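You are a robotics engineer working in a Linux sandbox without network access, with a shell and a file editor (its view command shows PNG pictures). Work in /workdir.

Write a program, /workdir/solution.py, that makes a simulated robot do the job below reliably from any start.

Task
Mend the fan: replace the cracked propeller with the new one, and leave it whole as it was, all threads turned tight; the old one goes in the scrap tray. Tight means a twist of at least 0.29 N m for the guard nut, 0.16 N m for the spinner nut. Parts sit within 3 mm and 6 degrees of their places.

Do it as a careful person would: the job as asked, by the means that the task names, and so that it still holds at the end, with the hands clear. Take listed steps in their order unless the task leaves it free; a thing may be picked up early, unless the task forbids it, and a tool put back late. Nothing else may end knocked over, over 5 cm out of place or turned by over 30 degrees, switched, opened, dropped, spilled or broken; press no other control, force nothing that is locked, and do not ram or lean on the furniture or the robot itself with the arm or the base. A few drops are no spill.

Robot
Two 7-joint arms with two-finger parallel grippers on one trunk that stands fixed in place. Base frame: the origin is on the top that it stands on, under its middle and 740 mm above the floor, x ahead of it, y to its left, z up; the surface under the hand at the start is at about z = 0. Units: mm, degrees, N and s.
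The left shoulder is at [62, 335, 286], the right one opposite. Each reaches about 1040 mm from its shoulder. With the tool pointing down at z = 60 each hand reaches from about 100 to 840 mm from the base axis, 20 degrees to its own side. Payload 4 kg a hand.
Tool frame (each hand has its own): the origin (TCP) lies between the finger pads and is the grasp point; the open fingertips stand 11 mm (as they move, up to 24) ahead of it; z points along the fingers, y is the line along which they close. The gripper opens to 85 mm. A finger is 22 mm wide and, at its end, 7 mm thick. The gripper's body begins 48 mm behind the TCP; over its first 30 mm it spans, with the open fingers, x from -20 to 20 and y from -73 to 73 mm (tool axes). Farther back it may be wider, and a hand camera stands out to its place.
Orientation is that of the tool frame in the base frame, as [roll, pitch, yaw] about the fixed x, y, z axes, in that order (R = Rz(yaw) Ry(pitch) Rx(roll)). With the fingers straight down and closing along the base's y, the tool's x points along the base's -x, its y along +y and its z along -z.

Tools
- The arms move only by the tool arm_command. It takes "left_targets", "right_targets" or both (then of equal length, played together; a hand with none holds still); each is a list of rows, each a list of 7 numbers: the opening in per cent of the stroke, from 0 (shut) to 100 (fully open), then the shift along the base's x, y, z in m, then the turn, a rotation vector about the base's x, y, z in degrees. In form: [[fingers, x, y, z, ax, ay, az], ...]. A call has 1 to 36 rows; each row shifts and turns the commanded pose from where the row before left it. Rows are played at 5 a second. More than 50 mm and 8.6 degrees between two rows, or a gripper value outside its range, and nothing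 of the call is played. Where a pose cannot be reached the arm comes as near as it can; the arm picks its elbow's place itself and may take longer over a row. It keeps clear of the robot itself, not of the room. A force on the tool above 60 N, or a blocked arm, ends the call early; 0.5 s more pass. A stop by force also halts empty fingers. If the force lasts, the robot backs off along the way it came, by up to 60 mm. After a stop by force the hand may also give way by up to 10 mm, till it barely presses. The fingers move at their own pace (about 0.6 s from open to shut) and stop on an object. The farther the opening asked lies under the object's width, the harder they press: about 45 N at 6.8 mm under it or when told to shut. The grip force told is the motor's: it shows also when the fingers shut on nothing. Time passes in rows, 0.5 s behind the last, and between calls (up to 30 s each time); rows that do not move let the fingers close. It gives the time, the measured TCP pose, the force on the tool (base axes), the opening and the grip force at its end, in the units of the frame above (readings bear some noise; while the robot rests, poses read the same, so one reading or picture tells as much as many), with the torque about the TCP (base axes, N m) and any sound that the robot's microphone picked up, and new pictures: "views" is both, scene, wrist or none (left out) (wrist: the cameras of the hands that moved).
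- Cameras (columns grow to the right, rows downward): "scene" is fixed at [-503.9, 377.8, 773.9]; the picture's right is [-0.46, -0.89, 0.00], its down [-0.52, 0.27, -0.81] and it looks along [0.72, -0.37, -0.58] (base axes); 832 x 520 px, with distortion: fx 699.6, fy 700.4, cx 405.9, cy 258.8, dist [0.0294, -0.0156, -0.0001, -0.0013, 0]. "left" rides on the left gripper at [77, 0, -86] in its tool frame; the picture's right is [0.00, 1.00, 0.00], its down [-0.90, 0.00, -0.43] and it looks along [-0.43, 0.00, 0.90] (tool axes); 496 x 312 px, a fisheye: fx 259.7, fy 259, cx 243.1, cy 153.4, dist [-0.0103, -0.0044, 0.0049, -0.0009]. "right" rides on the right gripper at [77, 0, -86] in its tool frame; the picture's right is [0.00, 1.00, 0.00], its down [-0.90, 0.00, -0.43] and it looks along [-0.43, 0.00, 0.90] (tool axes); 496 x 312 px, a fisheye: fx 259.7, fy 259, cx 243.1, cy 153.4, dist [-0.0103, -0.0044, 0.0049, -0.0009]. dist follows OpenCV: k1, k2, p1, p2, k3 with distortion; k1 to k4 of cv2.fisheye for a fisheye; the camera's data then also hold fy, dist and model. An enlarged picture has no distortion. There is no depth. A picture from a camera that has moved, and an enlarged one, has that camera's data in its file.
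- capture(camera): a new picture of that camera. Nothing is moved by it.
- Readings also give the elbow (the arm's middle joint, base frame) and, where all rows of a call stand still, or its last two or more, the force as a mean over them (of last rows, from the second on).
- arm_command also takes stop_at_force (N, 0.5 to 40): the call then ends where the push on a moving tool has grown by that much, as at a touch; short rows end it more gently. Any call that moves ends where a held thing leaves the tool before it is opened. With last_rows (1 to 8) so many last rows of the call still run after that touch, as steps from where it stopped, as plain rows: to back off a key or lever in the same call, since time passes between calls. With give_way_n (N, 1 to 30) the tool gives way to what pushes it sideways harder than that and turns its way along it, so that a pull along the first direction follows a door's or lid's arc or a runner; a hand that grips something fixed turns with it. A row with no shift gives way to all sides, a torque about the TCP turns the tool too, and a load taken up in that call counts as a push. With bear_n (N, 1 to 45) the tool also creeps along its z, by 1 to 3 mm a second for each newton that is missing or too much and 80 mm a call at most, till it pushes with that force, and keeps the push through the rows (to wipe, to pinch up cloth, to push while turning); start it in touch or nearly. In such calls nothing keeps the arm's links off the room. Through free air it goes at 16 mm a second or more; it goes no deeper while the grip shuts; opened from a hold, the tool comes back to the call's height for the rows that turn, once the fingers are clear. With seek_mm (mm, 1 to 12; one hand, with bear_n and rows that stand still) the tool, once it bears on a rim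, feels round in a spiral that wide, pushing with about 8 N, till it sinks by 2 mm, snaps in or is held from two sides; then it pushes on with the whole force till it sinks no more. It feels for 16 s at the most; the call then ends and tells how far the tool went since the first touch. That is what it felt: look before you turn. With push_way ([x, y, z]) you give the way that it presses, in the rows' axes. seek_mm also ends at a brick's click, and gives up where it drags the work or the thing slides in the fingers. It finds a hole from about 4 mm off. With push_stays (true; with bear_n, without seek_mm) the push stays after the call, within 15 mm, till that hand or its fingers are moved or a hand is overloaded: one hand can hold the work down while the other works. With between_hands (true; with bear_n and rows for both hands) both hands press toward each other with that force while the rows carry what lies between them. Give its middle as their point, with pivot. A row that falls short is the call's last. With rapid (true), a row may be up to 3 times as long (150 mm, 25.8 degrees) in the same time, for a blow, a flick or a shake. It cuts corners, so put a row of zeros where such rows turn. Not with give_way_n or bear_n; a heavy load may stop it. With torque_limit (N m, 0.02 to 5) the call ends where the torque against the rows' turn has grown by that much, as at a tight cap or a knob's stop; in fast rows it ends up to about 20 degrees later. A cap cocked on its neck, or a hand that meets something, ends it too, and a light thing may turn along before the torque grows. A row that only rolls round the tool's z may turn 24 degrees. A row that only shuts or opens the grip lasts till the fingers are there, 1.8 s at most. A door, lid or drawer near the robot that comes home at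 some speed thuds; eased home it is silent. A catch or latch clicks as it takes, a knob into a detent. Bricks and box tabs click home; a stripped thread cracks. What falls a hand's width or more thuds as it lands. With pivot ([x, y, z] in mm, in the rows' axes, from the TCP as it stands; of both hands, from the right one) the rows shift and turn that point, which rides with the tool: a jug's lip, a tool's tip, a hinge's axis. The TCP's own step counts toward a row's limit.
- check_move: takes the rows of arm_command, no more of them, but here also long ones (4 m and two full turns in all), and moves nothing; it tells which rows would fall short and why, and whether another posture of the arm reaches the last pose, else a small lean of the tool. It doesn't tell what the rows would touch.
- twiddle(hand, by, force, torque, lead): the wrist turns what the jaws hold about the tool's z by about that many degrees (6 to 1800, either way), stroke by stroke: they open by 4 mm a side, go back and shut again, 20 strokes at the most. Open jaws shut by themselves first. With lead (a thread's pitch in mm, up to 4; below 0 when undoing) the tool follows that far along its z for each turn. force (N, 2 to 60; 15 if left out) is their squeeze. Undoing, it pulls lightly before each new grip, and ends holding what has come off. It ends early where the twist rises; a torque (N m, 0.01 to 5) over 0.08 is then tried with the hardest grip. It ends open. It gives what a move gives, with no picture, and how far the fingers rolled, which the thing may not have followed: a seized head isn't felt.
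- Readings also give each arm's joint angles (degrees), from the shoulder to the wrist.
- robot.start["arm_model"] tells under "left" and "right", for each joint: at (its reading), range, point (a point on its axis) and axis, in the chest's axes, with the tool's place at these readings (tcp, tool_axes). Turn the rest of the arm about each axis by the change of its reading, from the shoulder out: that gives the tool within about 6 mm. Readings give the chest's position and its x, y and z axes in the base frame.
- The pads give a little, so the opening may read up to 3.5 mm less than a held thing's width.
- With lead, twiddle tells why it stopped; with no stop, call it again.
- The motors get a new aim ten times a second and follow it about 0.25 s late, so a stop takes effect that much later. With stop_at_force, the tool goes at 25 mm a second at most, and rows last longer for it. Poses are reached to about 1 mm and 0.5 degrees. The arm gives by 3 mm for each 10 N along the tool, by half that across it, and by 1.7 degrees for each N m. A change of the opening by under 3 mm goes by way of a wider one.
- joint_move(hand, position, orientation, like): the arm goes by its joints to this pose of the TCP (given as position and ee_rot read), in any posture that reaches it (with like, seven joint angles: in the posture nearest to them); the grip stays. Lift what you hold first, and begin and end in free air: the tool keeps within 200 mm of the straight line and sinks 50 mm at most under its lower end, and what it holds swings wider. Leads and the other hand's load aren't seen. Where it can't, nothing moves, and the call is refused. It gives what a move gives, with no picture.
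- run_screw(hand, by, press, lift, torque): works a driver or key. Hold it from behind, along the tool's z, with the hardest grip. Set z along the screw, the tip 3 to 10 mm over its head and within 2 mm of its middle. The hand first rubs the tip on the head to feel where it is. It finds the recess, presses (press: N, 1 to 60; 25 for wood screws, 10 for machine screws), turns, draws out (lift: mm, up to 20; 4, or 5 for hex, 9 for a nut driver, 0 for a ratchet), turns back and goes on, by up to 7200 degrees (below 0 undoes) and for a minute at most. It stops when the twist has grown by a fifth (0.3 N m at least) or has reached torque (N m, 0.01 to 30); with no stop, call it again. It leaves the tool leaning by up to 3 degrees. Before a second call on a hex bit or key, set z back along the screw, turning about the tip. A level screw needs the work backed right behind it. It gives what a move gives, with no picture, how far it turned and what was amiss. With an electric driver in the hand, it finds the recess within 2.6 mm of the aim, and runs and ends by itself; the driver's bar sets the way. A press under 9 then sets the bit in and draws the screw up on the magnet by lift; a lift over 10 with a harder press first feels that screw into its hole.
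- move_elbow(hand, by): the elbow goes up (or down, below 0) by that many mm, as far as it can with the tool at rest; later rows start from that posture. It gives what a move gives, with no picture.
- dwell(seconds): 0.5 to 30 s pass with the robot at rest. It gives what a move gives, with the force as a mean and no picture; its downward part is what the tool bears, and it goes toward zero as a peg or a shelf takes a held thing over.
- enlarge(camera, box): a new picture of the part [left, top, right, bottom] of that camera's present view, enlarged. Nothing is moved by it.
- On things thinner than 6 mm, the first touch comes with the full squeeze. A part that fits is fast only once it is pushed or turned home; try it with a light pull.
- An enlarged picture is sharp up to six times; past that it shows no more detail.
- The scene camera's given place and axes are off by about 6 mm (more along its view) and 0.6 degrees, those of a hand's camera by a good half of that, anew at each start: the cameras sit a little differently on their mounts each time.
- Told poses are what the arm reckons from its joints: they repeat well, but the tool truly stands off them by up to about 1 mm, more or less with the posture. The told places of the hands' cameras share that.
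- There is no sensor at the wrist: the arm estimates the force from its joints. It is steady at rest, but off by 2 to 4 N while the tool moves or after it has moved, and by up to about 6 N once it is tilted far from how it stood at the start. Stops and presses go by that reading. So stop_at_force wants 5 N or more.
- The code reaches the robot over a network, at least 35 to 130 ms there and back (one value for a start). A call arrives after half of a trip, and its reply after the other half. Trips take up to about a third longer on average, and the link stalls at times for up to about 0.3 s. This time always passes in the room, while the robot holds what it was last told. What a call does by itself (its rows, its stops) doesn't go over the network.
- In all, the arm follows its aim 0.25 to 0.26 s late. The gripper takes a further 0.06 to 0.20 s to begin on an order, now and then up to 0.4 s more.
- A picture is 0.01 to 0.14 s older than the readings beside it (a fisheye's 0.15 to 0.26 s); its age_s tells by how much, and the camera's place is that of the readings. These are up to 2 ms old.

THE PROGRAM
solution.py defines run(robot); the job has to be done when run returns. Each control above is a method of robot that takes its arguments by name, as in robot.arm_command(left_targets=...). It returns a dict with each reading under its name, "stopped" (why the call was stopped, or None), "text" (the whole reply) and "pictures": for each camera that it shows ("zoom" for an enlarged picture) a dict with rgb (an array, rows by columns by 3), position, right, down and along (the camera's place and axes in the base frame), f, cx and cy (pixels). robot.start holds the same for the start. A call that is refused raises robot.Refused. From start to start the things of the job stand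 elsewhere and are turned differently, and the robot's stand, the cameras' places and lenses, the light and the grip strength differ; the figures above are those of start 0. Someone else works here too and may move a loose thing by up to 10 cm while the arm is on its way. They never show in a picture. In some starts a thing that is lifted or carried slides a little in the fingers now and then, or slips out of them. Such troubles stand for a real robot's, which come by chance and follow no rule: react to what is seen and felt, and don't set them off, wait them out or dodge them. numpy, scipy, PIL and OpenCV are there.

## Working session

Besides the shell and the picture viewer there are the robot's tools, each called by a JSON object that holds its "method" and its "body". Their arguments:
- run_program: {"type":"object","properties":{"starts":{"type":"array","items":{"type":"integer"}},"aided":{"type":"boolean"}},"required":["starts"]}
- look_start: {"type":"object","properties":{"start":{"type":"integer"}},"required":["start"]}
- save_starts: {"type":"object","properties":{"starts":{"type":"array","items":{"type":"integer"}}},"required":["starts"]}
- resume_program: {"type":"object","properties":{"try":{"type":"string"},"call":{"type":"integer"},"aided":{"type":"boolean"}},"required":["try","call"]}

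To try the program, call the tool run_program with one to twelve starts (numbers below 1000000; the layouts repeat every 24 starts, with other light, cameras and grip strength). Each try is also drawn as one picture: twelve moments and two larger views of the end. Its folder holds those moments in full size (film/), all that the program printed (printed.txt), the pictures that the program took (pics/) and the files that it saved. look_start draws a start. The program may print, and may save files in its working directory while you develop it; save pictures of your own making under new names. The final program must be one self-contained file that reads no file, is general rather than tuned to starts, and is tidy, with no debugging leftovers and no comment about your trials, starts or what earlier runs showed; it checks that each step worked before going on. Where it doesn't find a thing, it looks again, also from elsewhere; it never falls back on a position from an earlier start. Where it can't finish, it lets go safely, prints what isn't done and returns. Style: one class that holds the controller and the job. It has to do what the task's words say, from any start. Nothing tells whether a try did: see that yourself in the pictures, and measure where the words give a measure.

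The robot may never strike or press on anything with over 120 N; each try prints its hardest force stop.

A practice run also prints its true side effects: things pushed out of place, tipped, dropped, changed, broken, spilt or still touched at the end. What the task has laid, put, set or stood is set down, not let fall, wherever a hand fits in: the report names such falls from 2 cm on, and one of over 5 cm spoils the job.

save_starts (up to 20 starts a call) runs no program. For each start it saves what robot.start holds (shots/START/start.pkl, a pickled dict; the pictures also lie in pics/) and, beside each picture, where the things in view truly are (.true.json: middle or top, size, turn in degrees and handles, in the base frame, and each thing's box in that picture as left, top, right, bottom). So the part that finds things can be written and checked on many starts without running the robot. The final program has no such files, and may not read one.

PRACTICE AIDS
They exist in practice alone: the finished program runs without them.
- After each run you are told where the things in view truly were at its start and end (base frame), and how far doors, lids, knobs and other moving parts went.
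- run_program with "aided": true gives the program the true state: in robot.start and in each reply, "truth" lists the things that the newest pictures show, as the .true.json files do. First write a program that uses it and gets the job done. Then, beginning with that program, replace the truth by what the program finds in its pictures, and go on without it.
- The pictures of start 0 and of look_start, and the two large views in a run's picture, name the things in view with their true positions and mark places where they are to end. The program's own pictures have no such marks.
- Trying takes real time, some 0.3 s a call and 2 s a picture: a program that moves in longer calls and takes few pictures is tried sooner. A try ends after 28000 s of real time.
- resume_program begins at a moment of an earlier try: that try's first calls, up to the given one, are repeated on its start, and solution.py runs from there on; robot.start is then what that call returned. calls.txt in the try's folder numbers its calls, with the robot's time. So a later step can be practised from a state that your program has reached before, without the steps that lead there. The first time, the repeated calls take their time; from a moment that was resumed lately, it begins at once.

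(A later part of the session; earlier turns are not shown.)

```bash
cd /workdir && sed -n 420,940p p2_job.py
```

```text
        z = level + (0 if name == 'tray' else part(name).mark)
        if name == 'tray':
            trays = {turn: xy for quality, xy, turn in find_tray(pic, near, reach) if quality > 0.88}
            found, self.turn[name] = trays.values(), next(iter(trays), self.turn.get(name))
        elif name in COLOURS and reach > 50:
            found = [xy for quality, xy, _ in find_propellers(pic, near, reach, COLOURS[name], level) if quality > 0.6]
        elif name in (*COLOURS, 'washer'):
            found = find_bores(pic, near, reach, z, 'pale' if name == 'washer' else 'warm')
        elif name == 'dome':
            found = find_round(pic, near, reach, KNOB_RADIUS, z, 'orange')
        elif name == 'spinner nut':
            found = find_round(pic, near, reach, NUT_RADIUS, z, 'red')
        else:
            others = [xy for other, xy in self.where.items() if other != name and other in PINS]
            found = [xy for xy in find_round(pic, near, reach, PIN_RADIUS, z, 'orange')
                     if nearest(others, xy, 10) is None]
        return sorted((xy for xy in found if norm(xy - near) <= reach), key=lambda xy: norm(xy - near))

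    def search(self, name, first):
        """Place of the tray or of a propeller that lies flat."""
        for hand, xy in self.lookouts(first):
            for found in self.sightings(self.look(hand, at(xy, 0), 300), name, xy, 350):
                return found
        raise RuntimeError(f'the {name} is not in sight')

    def find_closely(self, hand, name, xy, level=0, reach=25):
        """Axis of the upright part that stands under the hand, or None."""
        pic = self.look(hand, at(xy, level + part(name).mark), 45)
        return next(iter(self.sightings(pic, name, xy, reach, level)), None)

    # Holding things

    def check_load(self, hand):
        load = self.load[hand]
        if load and self.width(hand) < 2:
            self.release(hand)
            self.astray.add(load.name)
            self.grip(hand, load.gap)
            raise RuntimeError(f'the {load.name} slipped from the fingers')

    def close_on(self, hand, name, foot, width, tilt=0):
        """Shuts the fingers on a part whose foot is at that point, and notes how it is held.

        With no width to expect, the part is taken anyhow and may hang lower than its foot.
        """
        gap = self.gap[hand]
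        self.grip(hand, 0)
        if not (width - 3 < self.width(hand) < width + 5 if width else self.width(hand) > 4):
            self.grip(hand, gap)
            raise RuntimeError(f'the fingers did not shut on the {name}')
        position, rotation = self.pose(hand)
        self.load[hand] = SimpleNamespace(name=name, gap=gap, tilt=tilt, sag=0 if width else 10 + part(name).radius / 2,
                                          turn=self.turn.get(name, 0) - yaw_of(rotation),
                                          foot=rotation.inv().apply(foot - position) * (1, 0, 1))

    def foot(self, hand):
        position, rotation = self.pose(hand)
        return position + rotation.apply(self.load[hand].foot)

    def release(self, hand):
        """Notes where the load is left."""
        load = self.load[hand]
        self.where[load.name] = self.foot(hand)[:2]
        self.turn[load.name] = yaw_of(self.pose(hand)[1]) + load.turn
        self.load[hand] = None

    def let_go(self, hand):
        """Opens the fingers and draws them back."""
        gap = self.load[hand].gap
        self.release(hand)
        self.grip(hand, gap)
        position, rotation = self.aim[hand]
        self.move(hand, position - rotation.apply((0, 0, 45)), step=15)

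    def reach_for(self, hand, name, foot, rotation, tilt=0):
        """Comes down on an upright part from just above it and takes hold."""
        size = part(name)
        position = foot + (size.bite + abs(tilt) / 8) * UP - rotation.apply(BITE)
        self.settle(hand, position + (size.top - size.bite + 14) * UP, rotation)
        if self.lower(hand, position[2]) > 2.5:
            raise RuntimeError(f'the fingers met something above the {name}')
        self.settle(hand, position, rotation)
        self.close_on(hand, name, foot, size.width, tilt)

    def lift(self, hand, by):
        self.move(hand, self.aim[hand][0] + by * UP, step=5)

    def choose(self, name, places, hands=HANDS, tilts=(0, -8, -15, -22)):
        """The hand and the tilt of the tool that serve best for an upright part at all the places."""
        options = []
        for hand in hands:
            for tilt in tilts:
                merits = [self.stance(hand, foot + part(name).bite * UP, tilt=tilt)[0] for foot in places]
                far = max(norm(foot[:2] - BASE[hand]) for foot in places)
                felt = (hand, name) in self.seats
                if min(merits) > CRAMPED:
                    options.append((min(merits) - 2 * abs(tilt) - far / 10 + 40 * felt, hand, tilt))
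        if not options:
            raise RuntimeError(f'no hand can reach the {name}')
        return max(options)[1:]

    def pick_up(self, name, goal, hands=HANDS, tilts=(0, -8, -15, -22)):
        """Picks an upright part off the table for a goal; returns the hand that has it."""
        size, xy = part(name), self.where[name]
        self.astray.add(name)
        hand, tilt = self.choose(name, [at(xy, 0), goal], hands, tilts)
        rotation = self.stance(hand, at(xy, size.bite), tilt=tilt)[1]
        self.gap[hand] = size.gap
        self.fly(hand, at(xy, size.bite + 45) - rotation.apply(BITE), rotation)
        seen = self.find_closely(hand, name, xy)
        if seen is not None and norm(seen - xy) > 4:
            self.move(hand, self.aim[hand][0] + at(seen - xy, 0))
            xy = self.where[name] = seen
            seen = self.find_closely(hand, name, xy)
        if seen is None or norm(seen - xy) > 4:
            raise RuntimeError(f'the {name} does not stand where it did')
        foot = at(seen, 0) + rotation.apply(self.bias.get((hand, name), np.zeros(3)))
        self.reach_for(hand, name, foot, rotation, tilt)
        self.astray.remove(name)
        self.lift(hand, 12)
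        return hand

    def put_down(self, hand, spot=None, level=0):
        """Sets the load down at a place, or else on a free patch of the table."""
        load = self.load[hand]
        if spot is None:
            spot = self.free_spot(hand, load.name, self.foot(hand)[:2], load.tilt, 80 if load.sag else 45)[1]
        rotation = None if spot is None else self.stance(hand, at(spot, level), load.foot, load.tilt)[1]
        if rotation is None:
            raise RuntimeError(f'there is no place for the {load.name}')
        position = at(spot, level) - rotation.apply(load.foot)
        self.fly(hand, position + ((45 if level else 22) + load.sag) * UP, rotation)
        self.move(hand, self.aim[hand][0] + at(position - self.pose(hand)[0], 0))
        if self.lower(hand, position[2] - 8 - load.sag, 12 if load.sag else 6) > 20 + 2 * load.sag:
            self.bare &= ~self.near(spot, part(load.name).radius + 30)
            raise RuntimeError(f'something is in the way of the {load.name}')
        self.let_go(hand)
        foot = self.where[load.name]
        seen = None if load.sag else self.find_closely(hand, load.name, foot, level)
        if seen is None:
            self.astray.add(load.name)
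        elif norm(seen - foot) < 3:
            self.bias[hand, load.name] = rotation.inv().apply(at(foot - seen, 0))

    def fit(self, hand, foot, rotation):
        """Lowers the load into its seat, feeling for the way in if it lands on a rim."""
        load = self.load[hand]
        size, snaps = part(load.name), load.name in PINS
        force, beyond = (18, 12) if snaps else (6, 3)
        position = foot - rotation.apply(load.foot)
        above = position + (size.entry + 8) * UP

        def pushed_home():
            short = self.lower(hand, position[2] - beyond, force) - beyond
            return 'snap' in self.heard if snaps else short < size.play

        self.fly(hand, above, rotation)
        for _ in range(3):
            self.settle(hand, above, rotation)
            self.heard = ''
            if pushed_home():
                return
            self.follow(hand, [self.aim[hand]] * 2, bear_n=force + 4, seek_mm=6)
            if pushed_home():
                return
        self.settle(hand, above, rotation)
        raise RuntimeError(f'the {load.name} does not go into its place')

    # Taking the fan apart

    def pin_place(self, name):
        reckoned = self.axis[self.main] + PIN_CIRCLE * unit(self.lugs[self.main] + 90 * PINS.index(name))
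        return self.seats.get((self.main, name), reckoned)

    def pin_stance(self, name):
        """Place of a pin in the fan, and the tool's rotation and tilt there: the fingers shut along the rim."""
        hand, xy = self.main, self.pin_place(name)
        bearing = self.lugs[hand] + 90 * PINS.index(name)
        options = [(*self.stance(hand, at(xy, 117), BITE, tilt, (bearing, bearing + 180)), tilt)
                   for tilt in (0, -12, 12)]
        merit, rotation, tilt = max(options, key=lambda option: min(option[0], -8) - abs(option[2]) / 4)
        if rotation is None:
            raise RuntimeError(f'the {hand} hand cannot reach the hole of {name}')
        return xy, rotation, tilt

    def take_hold(self, name, hand, tilt=0):
        """Grips a part that sits in the fan."""
        size = part(name)
        if name in PINS:
            xy, rotation, tilt = self.pin_stance(name)
        else:
            xy = self.axis[hand]
            rotation = self.stance(hand, at(xy, size.seat + size.bite), tilt=tilt)[1]
        self.gap[hand] = size.gap
        self.fly(hand, at(xy, max(size.seat + size.top, 130) + 25) - rotation.apply(BITE), rotation)
        if name in PINS:
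            seen = self.find_closely(hand, name, xy, size.seat, 8)
            xy = xy if seen is None else seen
        self.reach_for(hand, name, at(xy, size.seat), rotation, tilt)
        self.seats.setdefault((hand, name), self.foot(hand)[:2])

    def twiddle(self, hand, name, **arguments):
        """Turns the nut between the fingers; returns why that stopped, if it did."""
        self.load[hand] = None
        reply = self.call('twiddle', hand=hand, force=30, **arguments)
        self.aim[hand], self.gap[hand] = self.pose(hand), min(self.width(hand), 85)
        if name in self.built and self.width(hand) < part(name).width - 4:
            self.built.remove(name)
            self.where[name] = self.fan
            self.astray.add(name)
            raise RuntimeError(f'the {name} is no longer between the fingers')
        return reply['stopped'] or ''

    def unscrew(self, hand, name):
        """Turns the nut till it comes off. The turning also tells where the axis truly is."""
        load, (position, rotation), felt = self.load[hand], self.pose(hand), []
        for turns in range(2, 20, 2):
            stop = self.twiddle(hand, name, by=-720, lead=-THREADS[name][0])
            felt.append(self.pose(hand)[0][:2])
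            self.axis[hand] = self.seats[hand, name] = np.mean(felt, axis=0)
            if 'come off' in stop:
                self.gap[hand], self.load[hand] = 0, load
                load.foot[0] = 0
                return
            self.swing(hand, at(self.axis[hand], position[2] + min(turns, 5) - 1), rotation)
        raise RuntimeError(f'the {name} does not come off')

    def take_off(self, name):
        """Takes the topmost part off the fan and sets it down; the cracked propeller goes in the tray."""
        hand, tilt, size = self.main, 0, part(name)
        if name == 'dome':
            hand = max(HANDS, key=lambda hand: self.free_spot(hand, name, self.fan)[0])
            self.turn[name] = self.lugs[hand]
        elif name == 'old propeller':
            self.where['tray'] = self.search('tray', self.where['tray'])
            hand, tilt = self.choose(name, [at(self.fan, size.seat), at(self.where['tray'], TRAY_FLOOR)])
        self.take_hold(name, hand, tilt)
        if name in THREADS:
            self.tight.discard(name)
            self.unscrew(hand, name)
        self.built = [other for other in self.built if other != name]
        self.astray.discard(name)
        self.lift(hand, size.entry + 8)
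        if name == 'old propeller':
            self.put_down(hand, self.where['tray'], TRAY_FLOOR)
        else:
            self.put_down(hand)

    def scrap(self):
        """Makes sure that the cracked propeller lies in the tray."""
        name = 'old propeller'
        self.where['tray'] = self.search('tray', self.where['tray'])
        self.where[name] = self.search(name, self.where[name])
        self.scrapped = norm(self.where[name] - self.where['tray']) < 30
        if not self.scrapped:
            self.put_down(self.pick_up(name, at(self.where['tray'], TRAY_FLOOR)), self.where['tray'], TRAY_FLOOR)

    # Building it up

    def tighten(self, name):
        """Turns a nut on till its twist reaches the torque."""
        hand, (lead, torque) = self.main, THREADS[name]
        if not self.load[hand]:
            self.take_hold(name, hand)
        rotation = self.aim[hand][1]
        for _ in range(12):
            if 'torque asked' in self.twiddle(hand, name, by=360, lead=lead, torque=torque):
                self.move(hand, at(self.axis[hand], 185), step=15)
                self.tight.add(name)
                return
            self.swing(hand, at(self.axis[hand], self.pose(hand)[0][2]), rotation)
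        raise RuntimeError(f'the {name} does not come tight')

    def dome_stance(self, hand, foot):
        """The tool's rotation that brings the lugs of the held dome over the holes, each over its own if it can."""
        load, held, rotation = self.load[hand], self.foot(hand), self.pose(hand)[1]
        lugs = find_lugs(self.look(hand), held[:2], held[2] + 4)
        if lugs is None:
            raise RuntimeError('the lugs of the dome do not show')
        load.turn += wrap(lugs - yaw_of(rotation) - load.turn, 90)
        options = [(*self.stance(hand, foot, load.foot, load.tilt, [self.lugs[hand] - load.turn + quarter]), quarter)
                   for quarter in (0, 90, 180, 270)]
        return max(options, key=lambda option: option[0] + 25 * (option[2] == 0))[1]

    def put_on(self, name):
        """Takes a part from the table to its place in the fan."""
        size = part(name)
        if name in PINS:
            xy, rotation, tilt = self.pin_stance(name)
            hand = self.pick_up(name, at(xy, size.seat), [self.main], [tilt])
        else:
            hand = self.pick_up(name, at(self.fan, size.seat))
            load, xy = self.load[hand], self.seats.get((hand, name), self.axis[hand])
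            rotation = (self.dome_stance(hand, at(xy, size.seat)) if name == 'dome' else
                        self.stance(hand, at(xy, size.seat), load.foot, load.tilt)[1])
        self.fit(hand, at(xy, size.seat), rotation)
        self.built.append(name)
        if name in THREADS and hand == self.main:
            del self.where[name]
            self.tighten(name)
        else:
            self.let_go(hand)
            del self.where[name]

    def inspect(self):
        """Looks the finished fan and the tray over."""
        hand = self.main
        self.gap[hand] = 85
        self.fly(hand, at(self.fan, 330), down(heading(self.fan - BASE[hand])))
        if find_knob(self.look(hand), self.axis[hand], 4) is None:
            raise RuntimeError('the dome does not show in its place')
        self.scrapped, self.inspected = False, True

    # Parts that have slipped or been moved

    def marks(self, pic, name, near, reach, z):
        """Points on the level z at which a picture may show the middle of a part, however it lies."""
        if name in COLOURS:
            found = [xy for _, xy, _ in find_propellers(pic, near, reach, COLOURS[name], z - 13)]
        elif name == 'washer':
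            found = find_bores(pic, near, reach, z, 'pale')
        else:
            found = find_lumps(pic, near, reach, z, part(name).width, 'red' if name == 'spinner nut' else 'orange')
        return [at(xy, z) for xy in found]

    def may_be(self, name, point):
        """Whether a thing seen at a point can be the part, rather than its like or something else."""
        others = [xy for other, xy in self.where.items()
                  if other not in (name, 'tray', *self.astray) and kind(other) == kind(name) and point[2] < 40]
        if name in PINS and point[2] > 105:
            others += [self.pin_place(pin) for pin in PINS if pin in self.built]
        lid = 128 if 'dome' in self.built else 118
        covered = self.built and norm(point[:2] - self.fan) < 90 and 50 < point[2] < lid
        highest = 220 if self.room_at(point[None])[0] > 0 else part(name).bite + 8
        return -12 < point[2] < highest and not covered and nearest(others, point[:2], part(name).radius) is None

    def locate(self, name):
        """Looks for a part from two sides at a time: the hand that saw it and its middle, or None."""
        size = part(name)
        for hand, xy in self.lookouts(self.where[name]):
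            position, rotation = self.aim[hand]
            aside = max((position + rotation.apply((0, step, 0)) for step in (-110, 110)),
                        key=lambda place: self.clearance(place, rotation))
            pics, rays = [], []
            for place in (position, aside):
                self.move(hand, place)
                pics.append(self.look(hand, at(xy, 40), 110 + size.radius))
                rays.append([(pics[-1]['position'], mark) for level in (0, 100)
                             for mark in self.marks(pics[-1], name, xy, 170, level + size.bite)])
                if not rays[-1]:
                    break
            crossings = [crossing(pair) for pair in product(*rays)]
            for point, miss in sorted(crossings, key=lambda crossed: crossed[1]):
                if miss < 1 + size.radius / 25 and self.may_be(name, point):
                    closer = [(pic['position'], mark) for pic in pics
                              for mark in self.marks(pic, name, point[:2], 5 + size.radius / 8, point[2])[:1]]
                    if len(closer) == 2 and self.may_be(name, crossing(closer)[0]):
                        return hand, crossing(closer)[0]
        return None

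    def fetch(self, name, point, yaws, tumble=False):
        """Takes a part as it lies and sets it down in the open; a tumble tips it over on the way."""
        size = part(name)
        point = at(point, point[2] + 8 if name in COLOURS else 0 if point[2] < 14 else point[2])
        options = [(*self.stance(hand, at(point, max(point[2], 6)), BITE, tilt, yaws), hand, tilt)
                   for hand in HANDS for tilt in ((-30,) if tumble else (0, -20, -35, 45))]
        merit, rotation, hand, tilt = max(
            options, key=lambda option: option[0] - abs(option[3]) / 2 - norm(point[:2] - BASE[option[2]]) / 40)
        if merit < CRAMPED:
            raise RuntimeError(f'no hand can reach the {name}')
        way, back = rotation.apply(UP), 45 + 2 * abs(tilt)
        start = at(point, max(point[2], 4.5 + abs(tilt) / 8)) - (BITE[2] + back) * way
        above = at(start, max(start[2], 200 if tilt else 0)), down(yaw_of(rotation), max(tilt, 0))
        self.gap[hand] = 1.25 * size.gap
        self.rise(hand)
        self.fly(hand, *above)
        self.settle(hand, start, rotation)
        try:
            if self.advance(hand, way, back) > 1:
                self.move(hand, self.aim[hand][0] - 1.5 * way)
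            self.close_on(hand, name, self.pose(hand)[0] + BITE[2] * way - size.bite * UP, 0, 35 * tumble)
        finally:
            self.move(hand, start, step=10)
            self.move(hand, *above)
        self.put_down(hand)

    def take_by_shank(self, name, hand, tip, head, side):
        """Picks up a lying pin with its head towards the hand's camera (side 1) or away from it (-1)."""
        offset, rotation = LYING_PIN * (side, 1, 1), down(head + 90 - 90 * side)
        self.gap[hand] = PARTS['pin'].gap
        self.fly(hand, at(tip, 70) - rotation.apply(offset), rotation)
        found = find_lying_pins(self.look(hand, at(tip + 14 * unit(head), 6), 50), tip, 15, 5)
        if not found:
            raise RuntimeError(f'the {name} does not lie where it did')
        tip, rotation = at(found[0][0], 0), down(found[0][1] + 90 - 90 * side)
        position = tip - rotation.apply(offset)
        self.settle(hand, position + 22 * UP, rotation)
        self.lower(hand, position[2])
        self.settle(hand, position, rotation)
        self.close_on(hand, name, tip, SHANK_WIDTH)
        self.lift(hand, 15)

    def stand_up(self, name, giver, side):
        """Passes a pin that is held by its shank to the other hand, which takes its head and stands it up."""
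        taker = OTHER[giver]
        along, across = (np.array([0, sign * SIDE[giver], -1]) / np.sqrt(2) for sign in (1, -1))
        offered, taking = frame(-side * along, across), frame((1, 0, 0), along)
        position = MEETING - offered.apply(LYING_PIN * (side, 1, 1) - PIN_RADIUS * UP)
        self.fly(giver, position, offered)
        self.settle(giver, position, offered)
        tip = MEETING + at(self.axis[taker] - self.axis[giver], 0)
        position = tip - PARTS['pin'].bite * along - taking.apply(BITE)
        self.gap[taker] = 34
        self.swing(taker, position - 70 * along, taking)
        try:
            self.settle(taker, position - 20 * along, taking)
            self.move(taker, self.aim[taker][0] + 20 * along, step=10)
            self.close_on(taker, name, tip, PARTS['pin'].width)
        except RuntimeError:
            self.move(taker, position - 70 * along)
            raise
        self.let_go(giver)
        self.astray.discard(name)
        self.put_down(taker)
        self.bias.pop((taker, name), None)

    def recover(self, name):
        """Finds a stray part and takes it one step nearer to standing upright in the open.

        Where the exact way has already failed, the part is moved roughly to some other place.
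        """
        size, sighting = part(name), self.locate(name)
        if sighting is None:
            if name in ('washer', 'spinner nut'):
                self.buried.add(name)
            raise RuntimeError(f'the {name} is not in sight')
        hand, point = sighting
        pic, xy, level = self.look(hand, point, 45), point[:2], point[2] - size.bite
        fresh = norm(xy - self.last_found.get(name, (0, 0))) > 5
        self.where[name] = self.last_found[name] = xy
        self.buried.discard(name)
        seat, slack = self.pin_place(name) if name in PINS else self.fan, 4 + size.radius / 10
        if fresh and norm(xy - seat) < slack and abs(level - size.seat - 2) < slack + 2:
            return self.take_off(name)
        if fresh and abs(level) < slack + 2 and self.sightings(pic, name, xy, slack + 5):
            return self.astray.remove(name)
        if norm(xy - self.where['tray']) < 250:
            self.where['tray'] = self.search('tray', self.where['tray'])
        self.bare &= ~self.near(xy, 25)
        aside = (0, 25, -25)[self.setbacks[f'recover the {name}'] % 3]
        lying = find_lying_pins(pic, xy, 30, point[2] - 3) if name in PINS else []
        if lying:
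            tip, head = lying[0]
            merit, giver, side = max(
                (self.stance(hand, at(tip, 0), LYING_PIN, yaws=[head + 90 - 90 * side])[0], hand, side)
                for hand in HANDS for side in (1, -1))
            if fresh and merit > -10 and point[2] < 11 and norm(xy - self.where['tray']) > 95:
                self.take_by_shank(name, giver, tip, head, side)
                return self.stand_up(name, giver, side)
            return self.fetch(name, at(tip + 14 * unit(head), point[2]), head + aside + np.arange(0, 360, 90))
        if size.radius > 50:
            return self.fetch(name, point, heading(xy - self.fan) + aside + np.array([0, 180]))
        roomy = max(self.stance(hand, point, BITE, -30)[0] for hand in HANDS) > 0
        return self.fetch(name, point, None, roomy and name != 'washer' and point[2] < 18)

    # The job

    def next_step(self):
        """Title and method of what has to be done next, or None."""
        if self.fan is None:
            return 'find the fan', self.survey
        for hand in HANDS:
            if hand not in self.axis:
                return f'gauge the {hand} hand', partial(self.gauge, hand)
            if self.load[hand]:
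                return f'set the {self.load[hand].name} down', partial(self.put_down, hand)
        if not {'tray', 'new propeller'} <= {*self.where, *self.built}:
            return 'find the tray and the new propeller', self.find_loose_things
        for name in sorted(self.astray - self.buried if self.built else self.astray):
            return f'recover the {name}', partial(self.recover, name)
        if self.astray or self.built != WHOLE_FAN[:len(self.built)]:
            return f'take the {self.built[-1]} off', partial(self.take_off, self.built[-1])
        if not self.scrapped:
            return 'scrap the old propeller', self.scrap
        for name in THREADS:
            if name not in self.tight and name in ('guard nut', *self.built):
                return f'tighten the {name}', partial(self.tighten, name)
        if self.built != WHOLE_FAN:
            name = WHOLE_FAN[len(self.built)]
            return f'put the {name} on', partial(self.put_on, name)
        return None if self.inspected else ('look the fan over', self.inspect)

    def attempt(self, title, step):
        try:
            step()
        except (RuntimeError, self.robot.Refused) as setback:
            print(f'{title}: {setback}')
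            self.setbacks[title] += 1

    def run(self):
        for _ in range(MOST_STEPS):
            step = self.next_step()
            if step is None or self.setbacks[step[0]] >= TRIES:
                break
            self.attempt(*step)
        step = self.next_step()
        for hand in HANDS:
            if self.load[hand]:
                self.attempt('let go', partial(self.put_down, hand))
            self.attempt('clear the hands', partial(self.rest, hand))
        if step is None:
            print('The fan is mended.')
        else:
            missing = ', '.join(name for name in WHOLE_FAN if name not in self.built) or 'nothing'
            print(f'Not done: {step[0]} and what follows. Not on the fan: {missing}.')


def run(robot):
    FanMender(robot).run()
```

```bash
cd /workdir && cat p3_dev.py sm.sh lg.sh ctx.sh ed.py pv.py; ls runs | tail -30
```

```text
# ---- development only ----
import pickle, traceback, sys, os, random
np.set_printoptions(precision=2, suppress=True, linewidth=200)
TRUE = {'pin': 'rim pin', 'dome': 'domed', 'washer': 'thrust', 'spinner nut': 'spinner', 'old propeller': 'cracked', 'new propeller': 'new pro'}
def things(r):
    T = r.get('truth'); T = T['things'] if isinstance(T, dict) else T
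    return [t for t in T or [] if 'centre' in t]
def tline(T):
    return ' | '.join(f"{t['name'][:7]} {[int(v) for v in t['centre']]} {t['yaw']:.0f} t{t['tilt']}" for t in T)
class Dev(FanMender):
    def __init__(s, robot):
        s.f = open('log.txt', 'w'); s.n = 0; s.np = 0; s.t = 0; s.drops = 0; s.done = 0; s.title = ''; s.dropped = set()
        s.rng = random.Random(str(robot.start['left_position']) + str(SEED))
        if RESUME: s.robot = robot; s.readings = dict(robot.start)
        else: super().__init__(robot)
    def log(s, *a):
        print(*a, file=s.f, flush=True)
    def call(s, control, **k):
        s.n += 1
        full = [f.name for f in traceback.extract_stack()]
        st = [n for n in full if n not in ('call', 'follow', 'run', 'attempt', '<module>')][-4:]
        h = k.get('hand') or k.get('camera') or ('left' if 'left_targets' in k else 'right')
        drop = False
        if control == 'arm_command' and s.load[h] and full[-3] == 'fly' and 'recover' not in full and s.title not in s.dropped and len(k[h + '_targets']) > 2:
            s.dropped.add(s.title)
            if s.rng.random() < DROP.get(kind(s.load[h].name), 0) and s.drops < DROP.get('most', 9):
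                rows = k[h + '_targets']; i = s.rng.randrange(len(rows) - 1)
                rows = (rows + [[0] * 7] * 9)[:i + 9]
                rows = [[min(100, (s.width(h) + 14) / .85) if i <= j < i + 4 else 0, *(row[1:] if j < i + 6 else [0] * 6)] for j, row in enumerate(rows)][:36]
                k[h + '_targets'] = rows; drop = True; s.drops += 1
                s.log('##### dev drop of', s.load[h].name, 'row', i)
        try:
            r = super().call(control, **k)
        except Exception as e:
            s.log(s.n, control, 'REFUSED', e, st); raise
        if drop:
            r = super().call('arm_command', **{h + '_targets': [[0] * 7] * 4}); r['stopped'] = 'dev drop'; s.n += 1
        s.t = r.get('time_s', s.t)
        extra = [l for l in r['text'].split('\n') if not l.startswith(('stop', 'left_', 'right_', 'chest', 'time_s', 'left joints', 'right joints'))]
        opt = {a: b for a, b in k.items() if not a.endswith('targets') and a not in ('hand', 'camera', 'position', 'orientation', 'like')}
        if control in ('capture', 'enlarge'):
            s.np += 1
            s.log(s.n, control, h, '>'.join(st), 'pic', s.np)
            T = [t for t in things(r) if t['name'][:4] not in ('lowe', 'leaf', 'guar')]
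            if T: s.log('      * ' + tline(T))
        else:
            L = s.readings
            s.log(s.n, f"t={s.t}", control[:7], h[0], '>'.join(st), opt or '', 'p', L[h + '_position'], 'r', L[h + '_ee_rot'], 'F', L[h + '_wrist_force'], 'w', L[h + '_gripper_width'], 'q', [round(q) for q in L[h + '_joint angles']], ('STOP ' + str(r['stopped'])[:150]) if r.get('stopped') else '', extra or '')
            if s.load[h] and s.load[h].name != 'guard nut':
                name = s.load[h].name; p, R = s.pose(h)
                T = [t for t in things(r) if t['name'].startswith(TRUE.get(name) or TRUE[kind(name)])]
                if T:
                    t = min(T, key=lambda t: norm(t['centre'] - p))
                    s.log('      + held', R.inv().apply(t['centre'] - p).round(1), 'tilt', t['tilt'], 'at', t['centre'])
        return r
    def look(s, camera, point=None, half=None):
        pic = super().look(camera, point, half)
        meta = {k: v for k, v in pic.items() if k != 'rgb'}
        meta.update(point=point, half=half, pose=s.pose(camera) if camera != 'scene' else None)
        pickle.dump(meta, open(f'look{s.np:03d}.pkl', 'wb'))
        cv2.imwrite(f'look{s.np:03d}.png', pic['rgb'][..., ::-1])
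        return pic
    def next_step(s):
        if s.done >= COUNT: return None
        return super().next_step()
    def attempt(s, title, step):
        s.log('=====', title, 'wall', round(os.times().elapsed) % 100000, 't', s.t, 'call', s.n)
        s.title = title; s.done += 1
        st = {k: v for k, v in s.__dict__.items() if k not in ('robot', 'f', 'views', 'done', 'rng')}
        st['views'] = []
        pickle.dump(st, open(f'state{s.n:04d}.pkl', 'wb'))
        def logged():
            try: step()
            except (RuntimeError, s.robot.Refused) as e:
                s.log('!!!!!', e); raise
        return super().attempt(title, logged)
    def gauge(s, hand):
        super().gauge(hand); s.log('   fit', s.fault[hand], s.axis[hand], s.lugs[hand])
    def put_down(s, hand, *a, **k):
        n = s.load[hand].name
        super().put_down(hand, *a, **k); s.log('   put', n, s.where[n], 'bias', s.bias.get((hand, n)), 'astray', s.astray)
    def close_on(s, hand, name, foot, width, tilt=0):
        super().close_on(hand, name, foot, width, tilt); s.log('   load', name, s.load[hand].foot, 'foot', foot)
    def locate(s, name):
        r = super().locate(name); s.log('   located', name, r); return r
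    def choose(s, name, places, *a):
        hand, tilt = super().choose(name, places, *a)
        s.log('   chose', hand, tilt, [round(s.stance(hand, foot + part(name).bite * UP, tilt=tilt)[0]) for foot in places]); return hand, tilt
def run(robot):
    d = Dev(robot)
    if RESUME:
        st = pickle.load(open(RESUME, 'rb')); now = d.readings
        d.__dict__.update(st); d.readings = now
    try:
        d.run()
    except Exception:
        d.log(traceback.format_exc()); print(traceback.format_exc()[-600:])
    print('calls', d.n, 'pics', d.np, 't', d.t, 'dev drops', d.drops)
#!/bin/bash
# sm.sh run [from] : step summary
python3 - "$@" <<'P'
import sys,glob,re
L=open(glob.glob(f'runs/{sys.argv[1]}*')[0]+'/log.txt').read().split('\n')
frm=int(sys.argv[2]) if len(sys.argv)>2 else 28; to=int(sys.argv[3]) if len(sys.argv)>3 else 9999
n=0;truth='';name=''
K={'pin':'rim pin','dome':'domed','washer':'thrust','nut':'spinner','old':'cracked','new':'new pro'}
for l in L:
    m=re.match(r'(\d+) ',l)
    if m: n=int(m.group(1))
    if l.startswith('      *'): truth=l[8:]
    if not frm<=n<=to: continue
    if l.startswith('====='): name=next((v for k,v in K.items() if k in l),''); print(re.sub(r' wall \d+ t [\d.]+','',l[3:]))
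    elif l.startswith('   located'): print(l.replace('array',''),'| true',[t[8:] for t in truth.split(' | ') if t.startswith(name) and ', 111]' not in t])
    elif l.startswith(('!!!','###','   put','Trace','  File')) or 'Error' in l: print(l[:150])
    elif 'close_on>grip' in l and ' w ' in l:
        if 'fetch' in l or 'shank' in l or 'stand_up' in l: print('   ',n,re.sub(r' F \[.*?\]','',l.split(' ',3)[3]).replace('close_on>','')[:170])
    elif 'would meet' in l or 'out of reach' in l or 'REFUSED' in l or 'left the tool' in l: print('   ',n,re.sub(r' F \[.*?\]','',l.split(' ',3)[3]).replace('hand out of reach, approached as far as the arm can','')[:290])
P
#!/bin/bash
# lg.sh run 'from' 'to' : compact log
sed -n "/$2/,/${3:-NOTHINGHERE}/p" runs/$1*/log.txt | sed -E 's/(logged|_run_code)>//g; s/arm_com //; s/STOP stopped in row ([0-9]+) \([a-z]+ hand\): the force on the tool changed by as much as was asked[^[]*/TOUCH\1 /; s/stop_at_force/saf/; s/, /,/g; s/[a-z_]+>[a-z_]+>([a-z_]+>[a-z_]+)/\1/' | if [ -z "$T" ]; then grep -v '^      \*'; else cat; fi | cut -c1-${W:-200}
#!/bin/bash
# ctx.sh run regex before after
grep -v '^      \*' runs/$1*/log.txt | grep -m${5:-1} -B$3 -A$4 -E "$2" | sed -E 's/(logged|_run_code)>//g; s/arm_com //; s/STOP stopped in row ([0-9]+) \([a-z]+ hand\): the force on the tool changed by as much as was asked[^[]*/TOUCH\1 /; s/stop_at_force/saf/; s/, /,/g; s/[a-z_]+>[a-z_]+>([a-z_]+>[a-z_]+)/\1/; s/ q \[[^]]*\]//' | cut -c1-${W:-230}
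def ed(f,*pairs):
    s=open(f).read()
    for a,b in zip(pairs[::2],pairs[1::2]):
        assert s.count(a)==1,(s.count(a),a)
        s=s.replace(a,b)
    open(f,'w').write(s)
def between(f,a,b,new):
    s=open(f).read();i=s.index(a);j=s.index(b,i+1)
    open(f,'w').write(s[:i]+new+s[j:])
import pickle,cv2,numpy as np,sys
exec(open('p1_vision.py').read())
np.set_printoptions(precision=2,suppress=True,linewidth=200)
S=(27,28,30,33,34,37,40,43,45,46)
def load(s):
    d=pickle.load(open(f'runs/015_start{s}/data.pkl','rb'))
    for c,p in d['start'].items(): d['start_'+c]=p
    G={c:white_balance(p['rgb']) for c,p in d['start'].items()}
    for k in d:
        if k not in('start','truth'): d[k]['gains']=G[[c for c in G if c in k][0]]
    return d
import glob
def look(run,n):
    d=glob.glob(f'runs/{run}*')[0] if '/' not in run else run
    p=pickle.load(open(f'{d}/look{n:03d}.pkl','rb'));p['rgb']=cv2.imread(f'{d}/look{n:03d}.png')[...,::-1].copy();return p
015_start46
016_start0
017_start0
018_start0
019_start0
020_start27
020_start28
020_start30
020_start45
021_start30
022_start50
022_start54
022_start55
022_start57
022_start61
022_start64
022_start67
022_start70
023_start45
023_start54
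023_start57
023_start64
024_start27
024_start30
024_start40
024_start57
025_start27
025_start30
025_start40
025_start57
```

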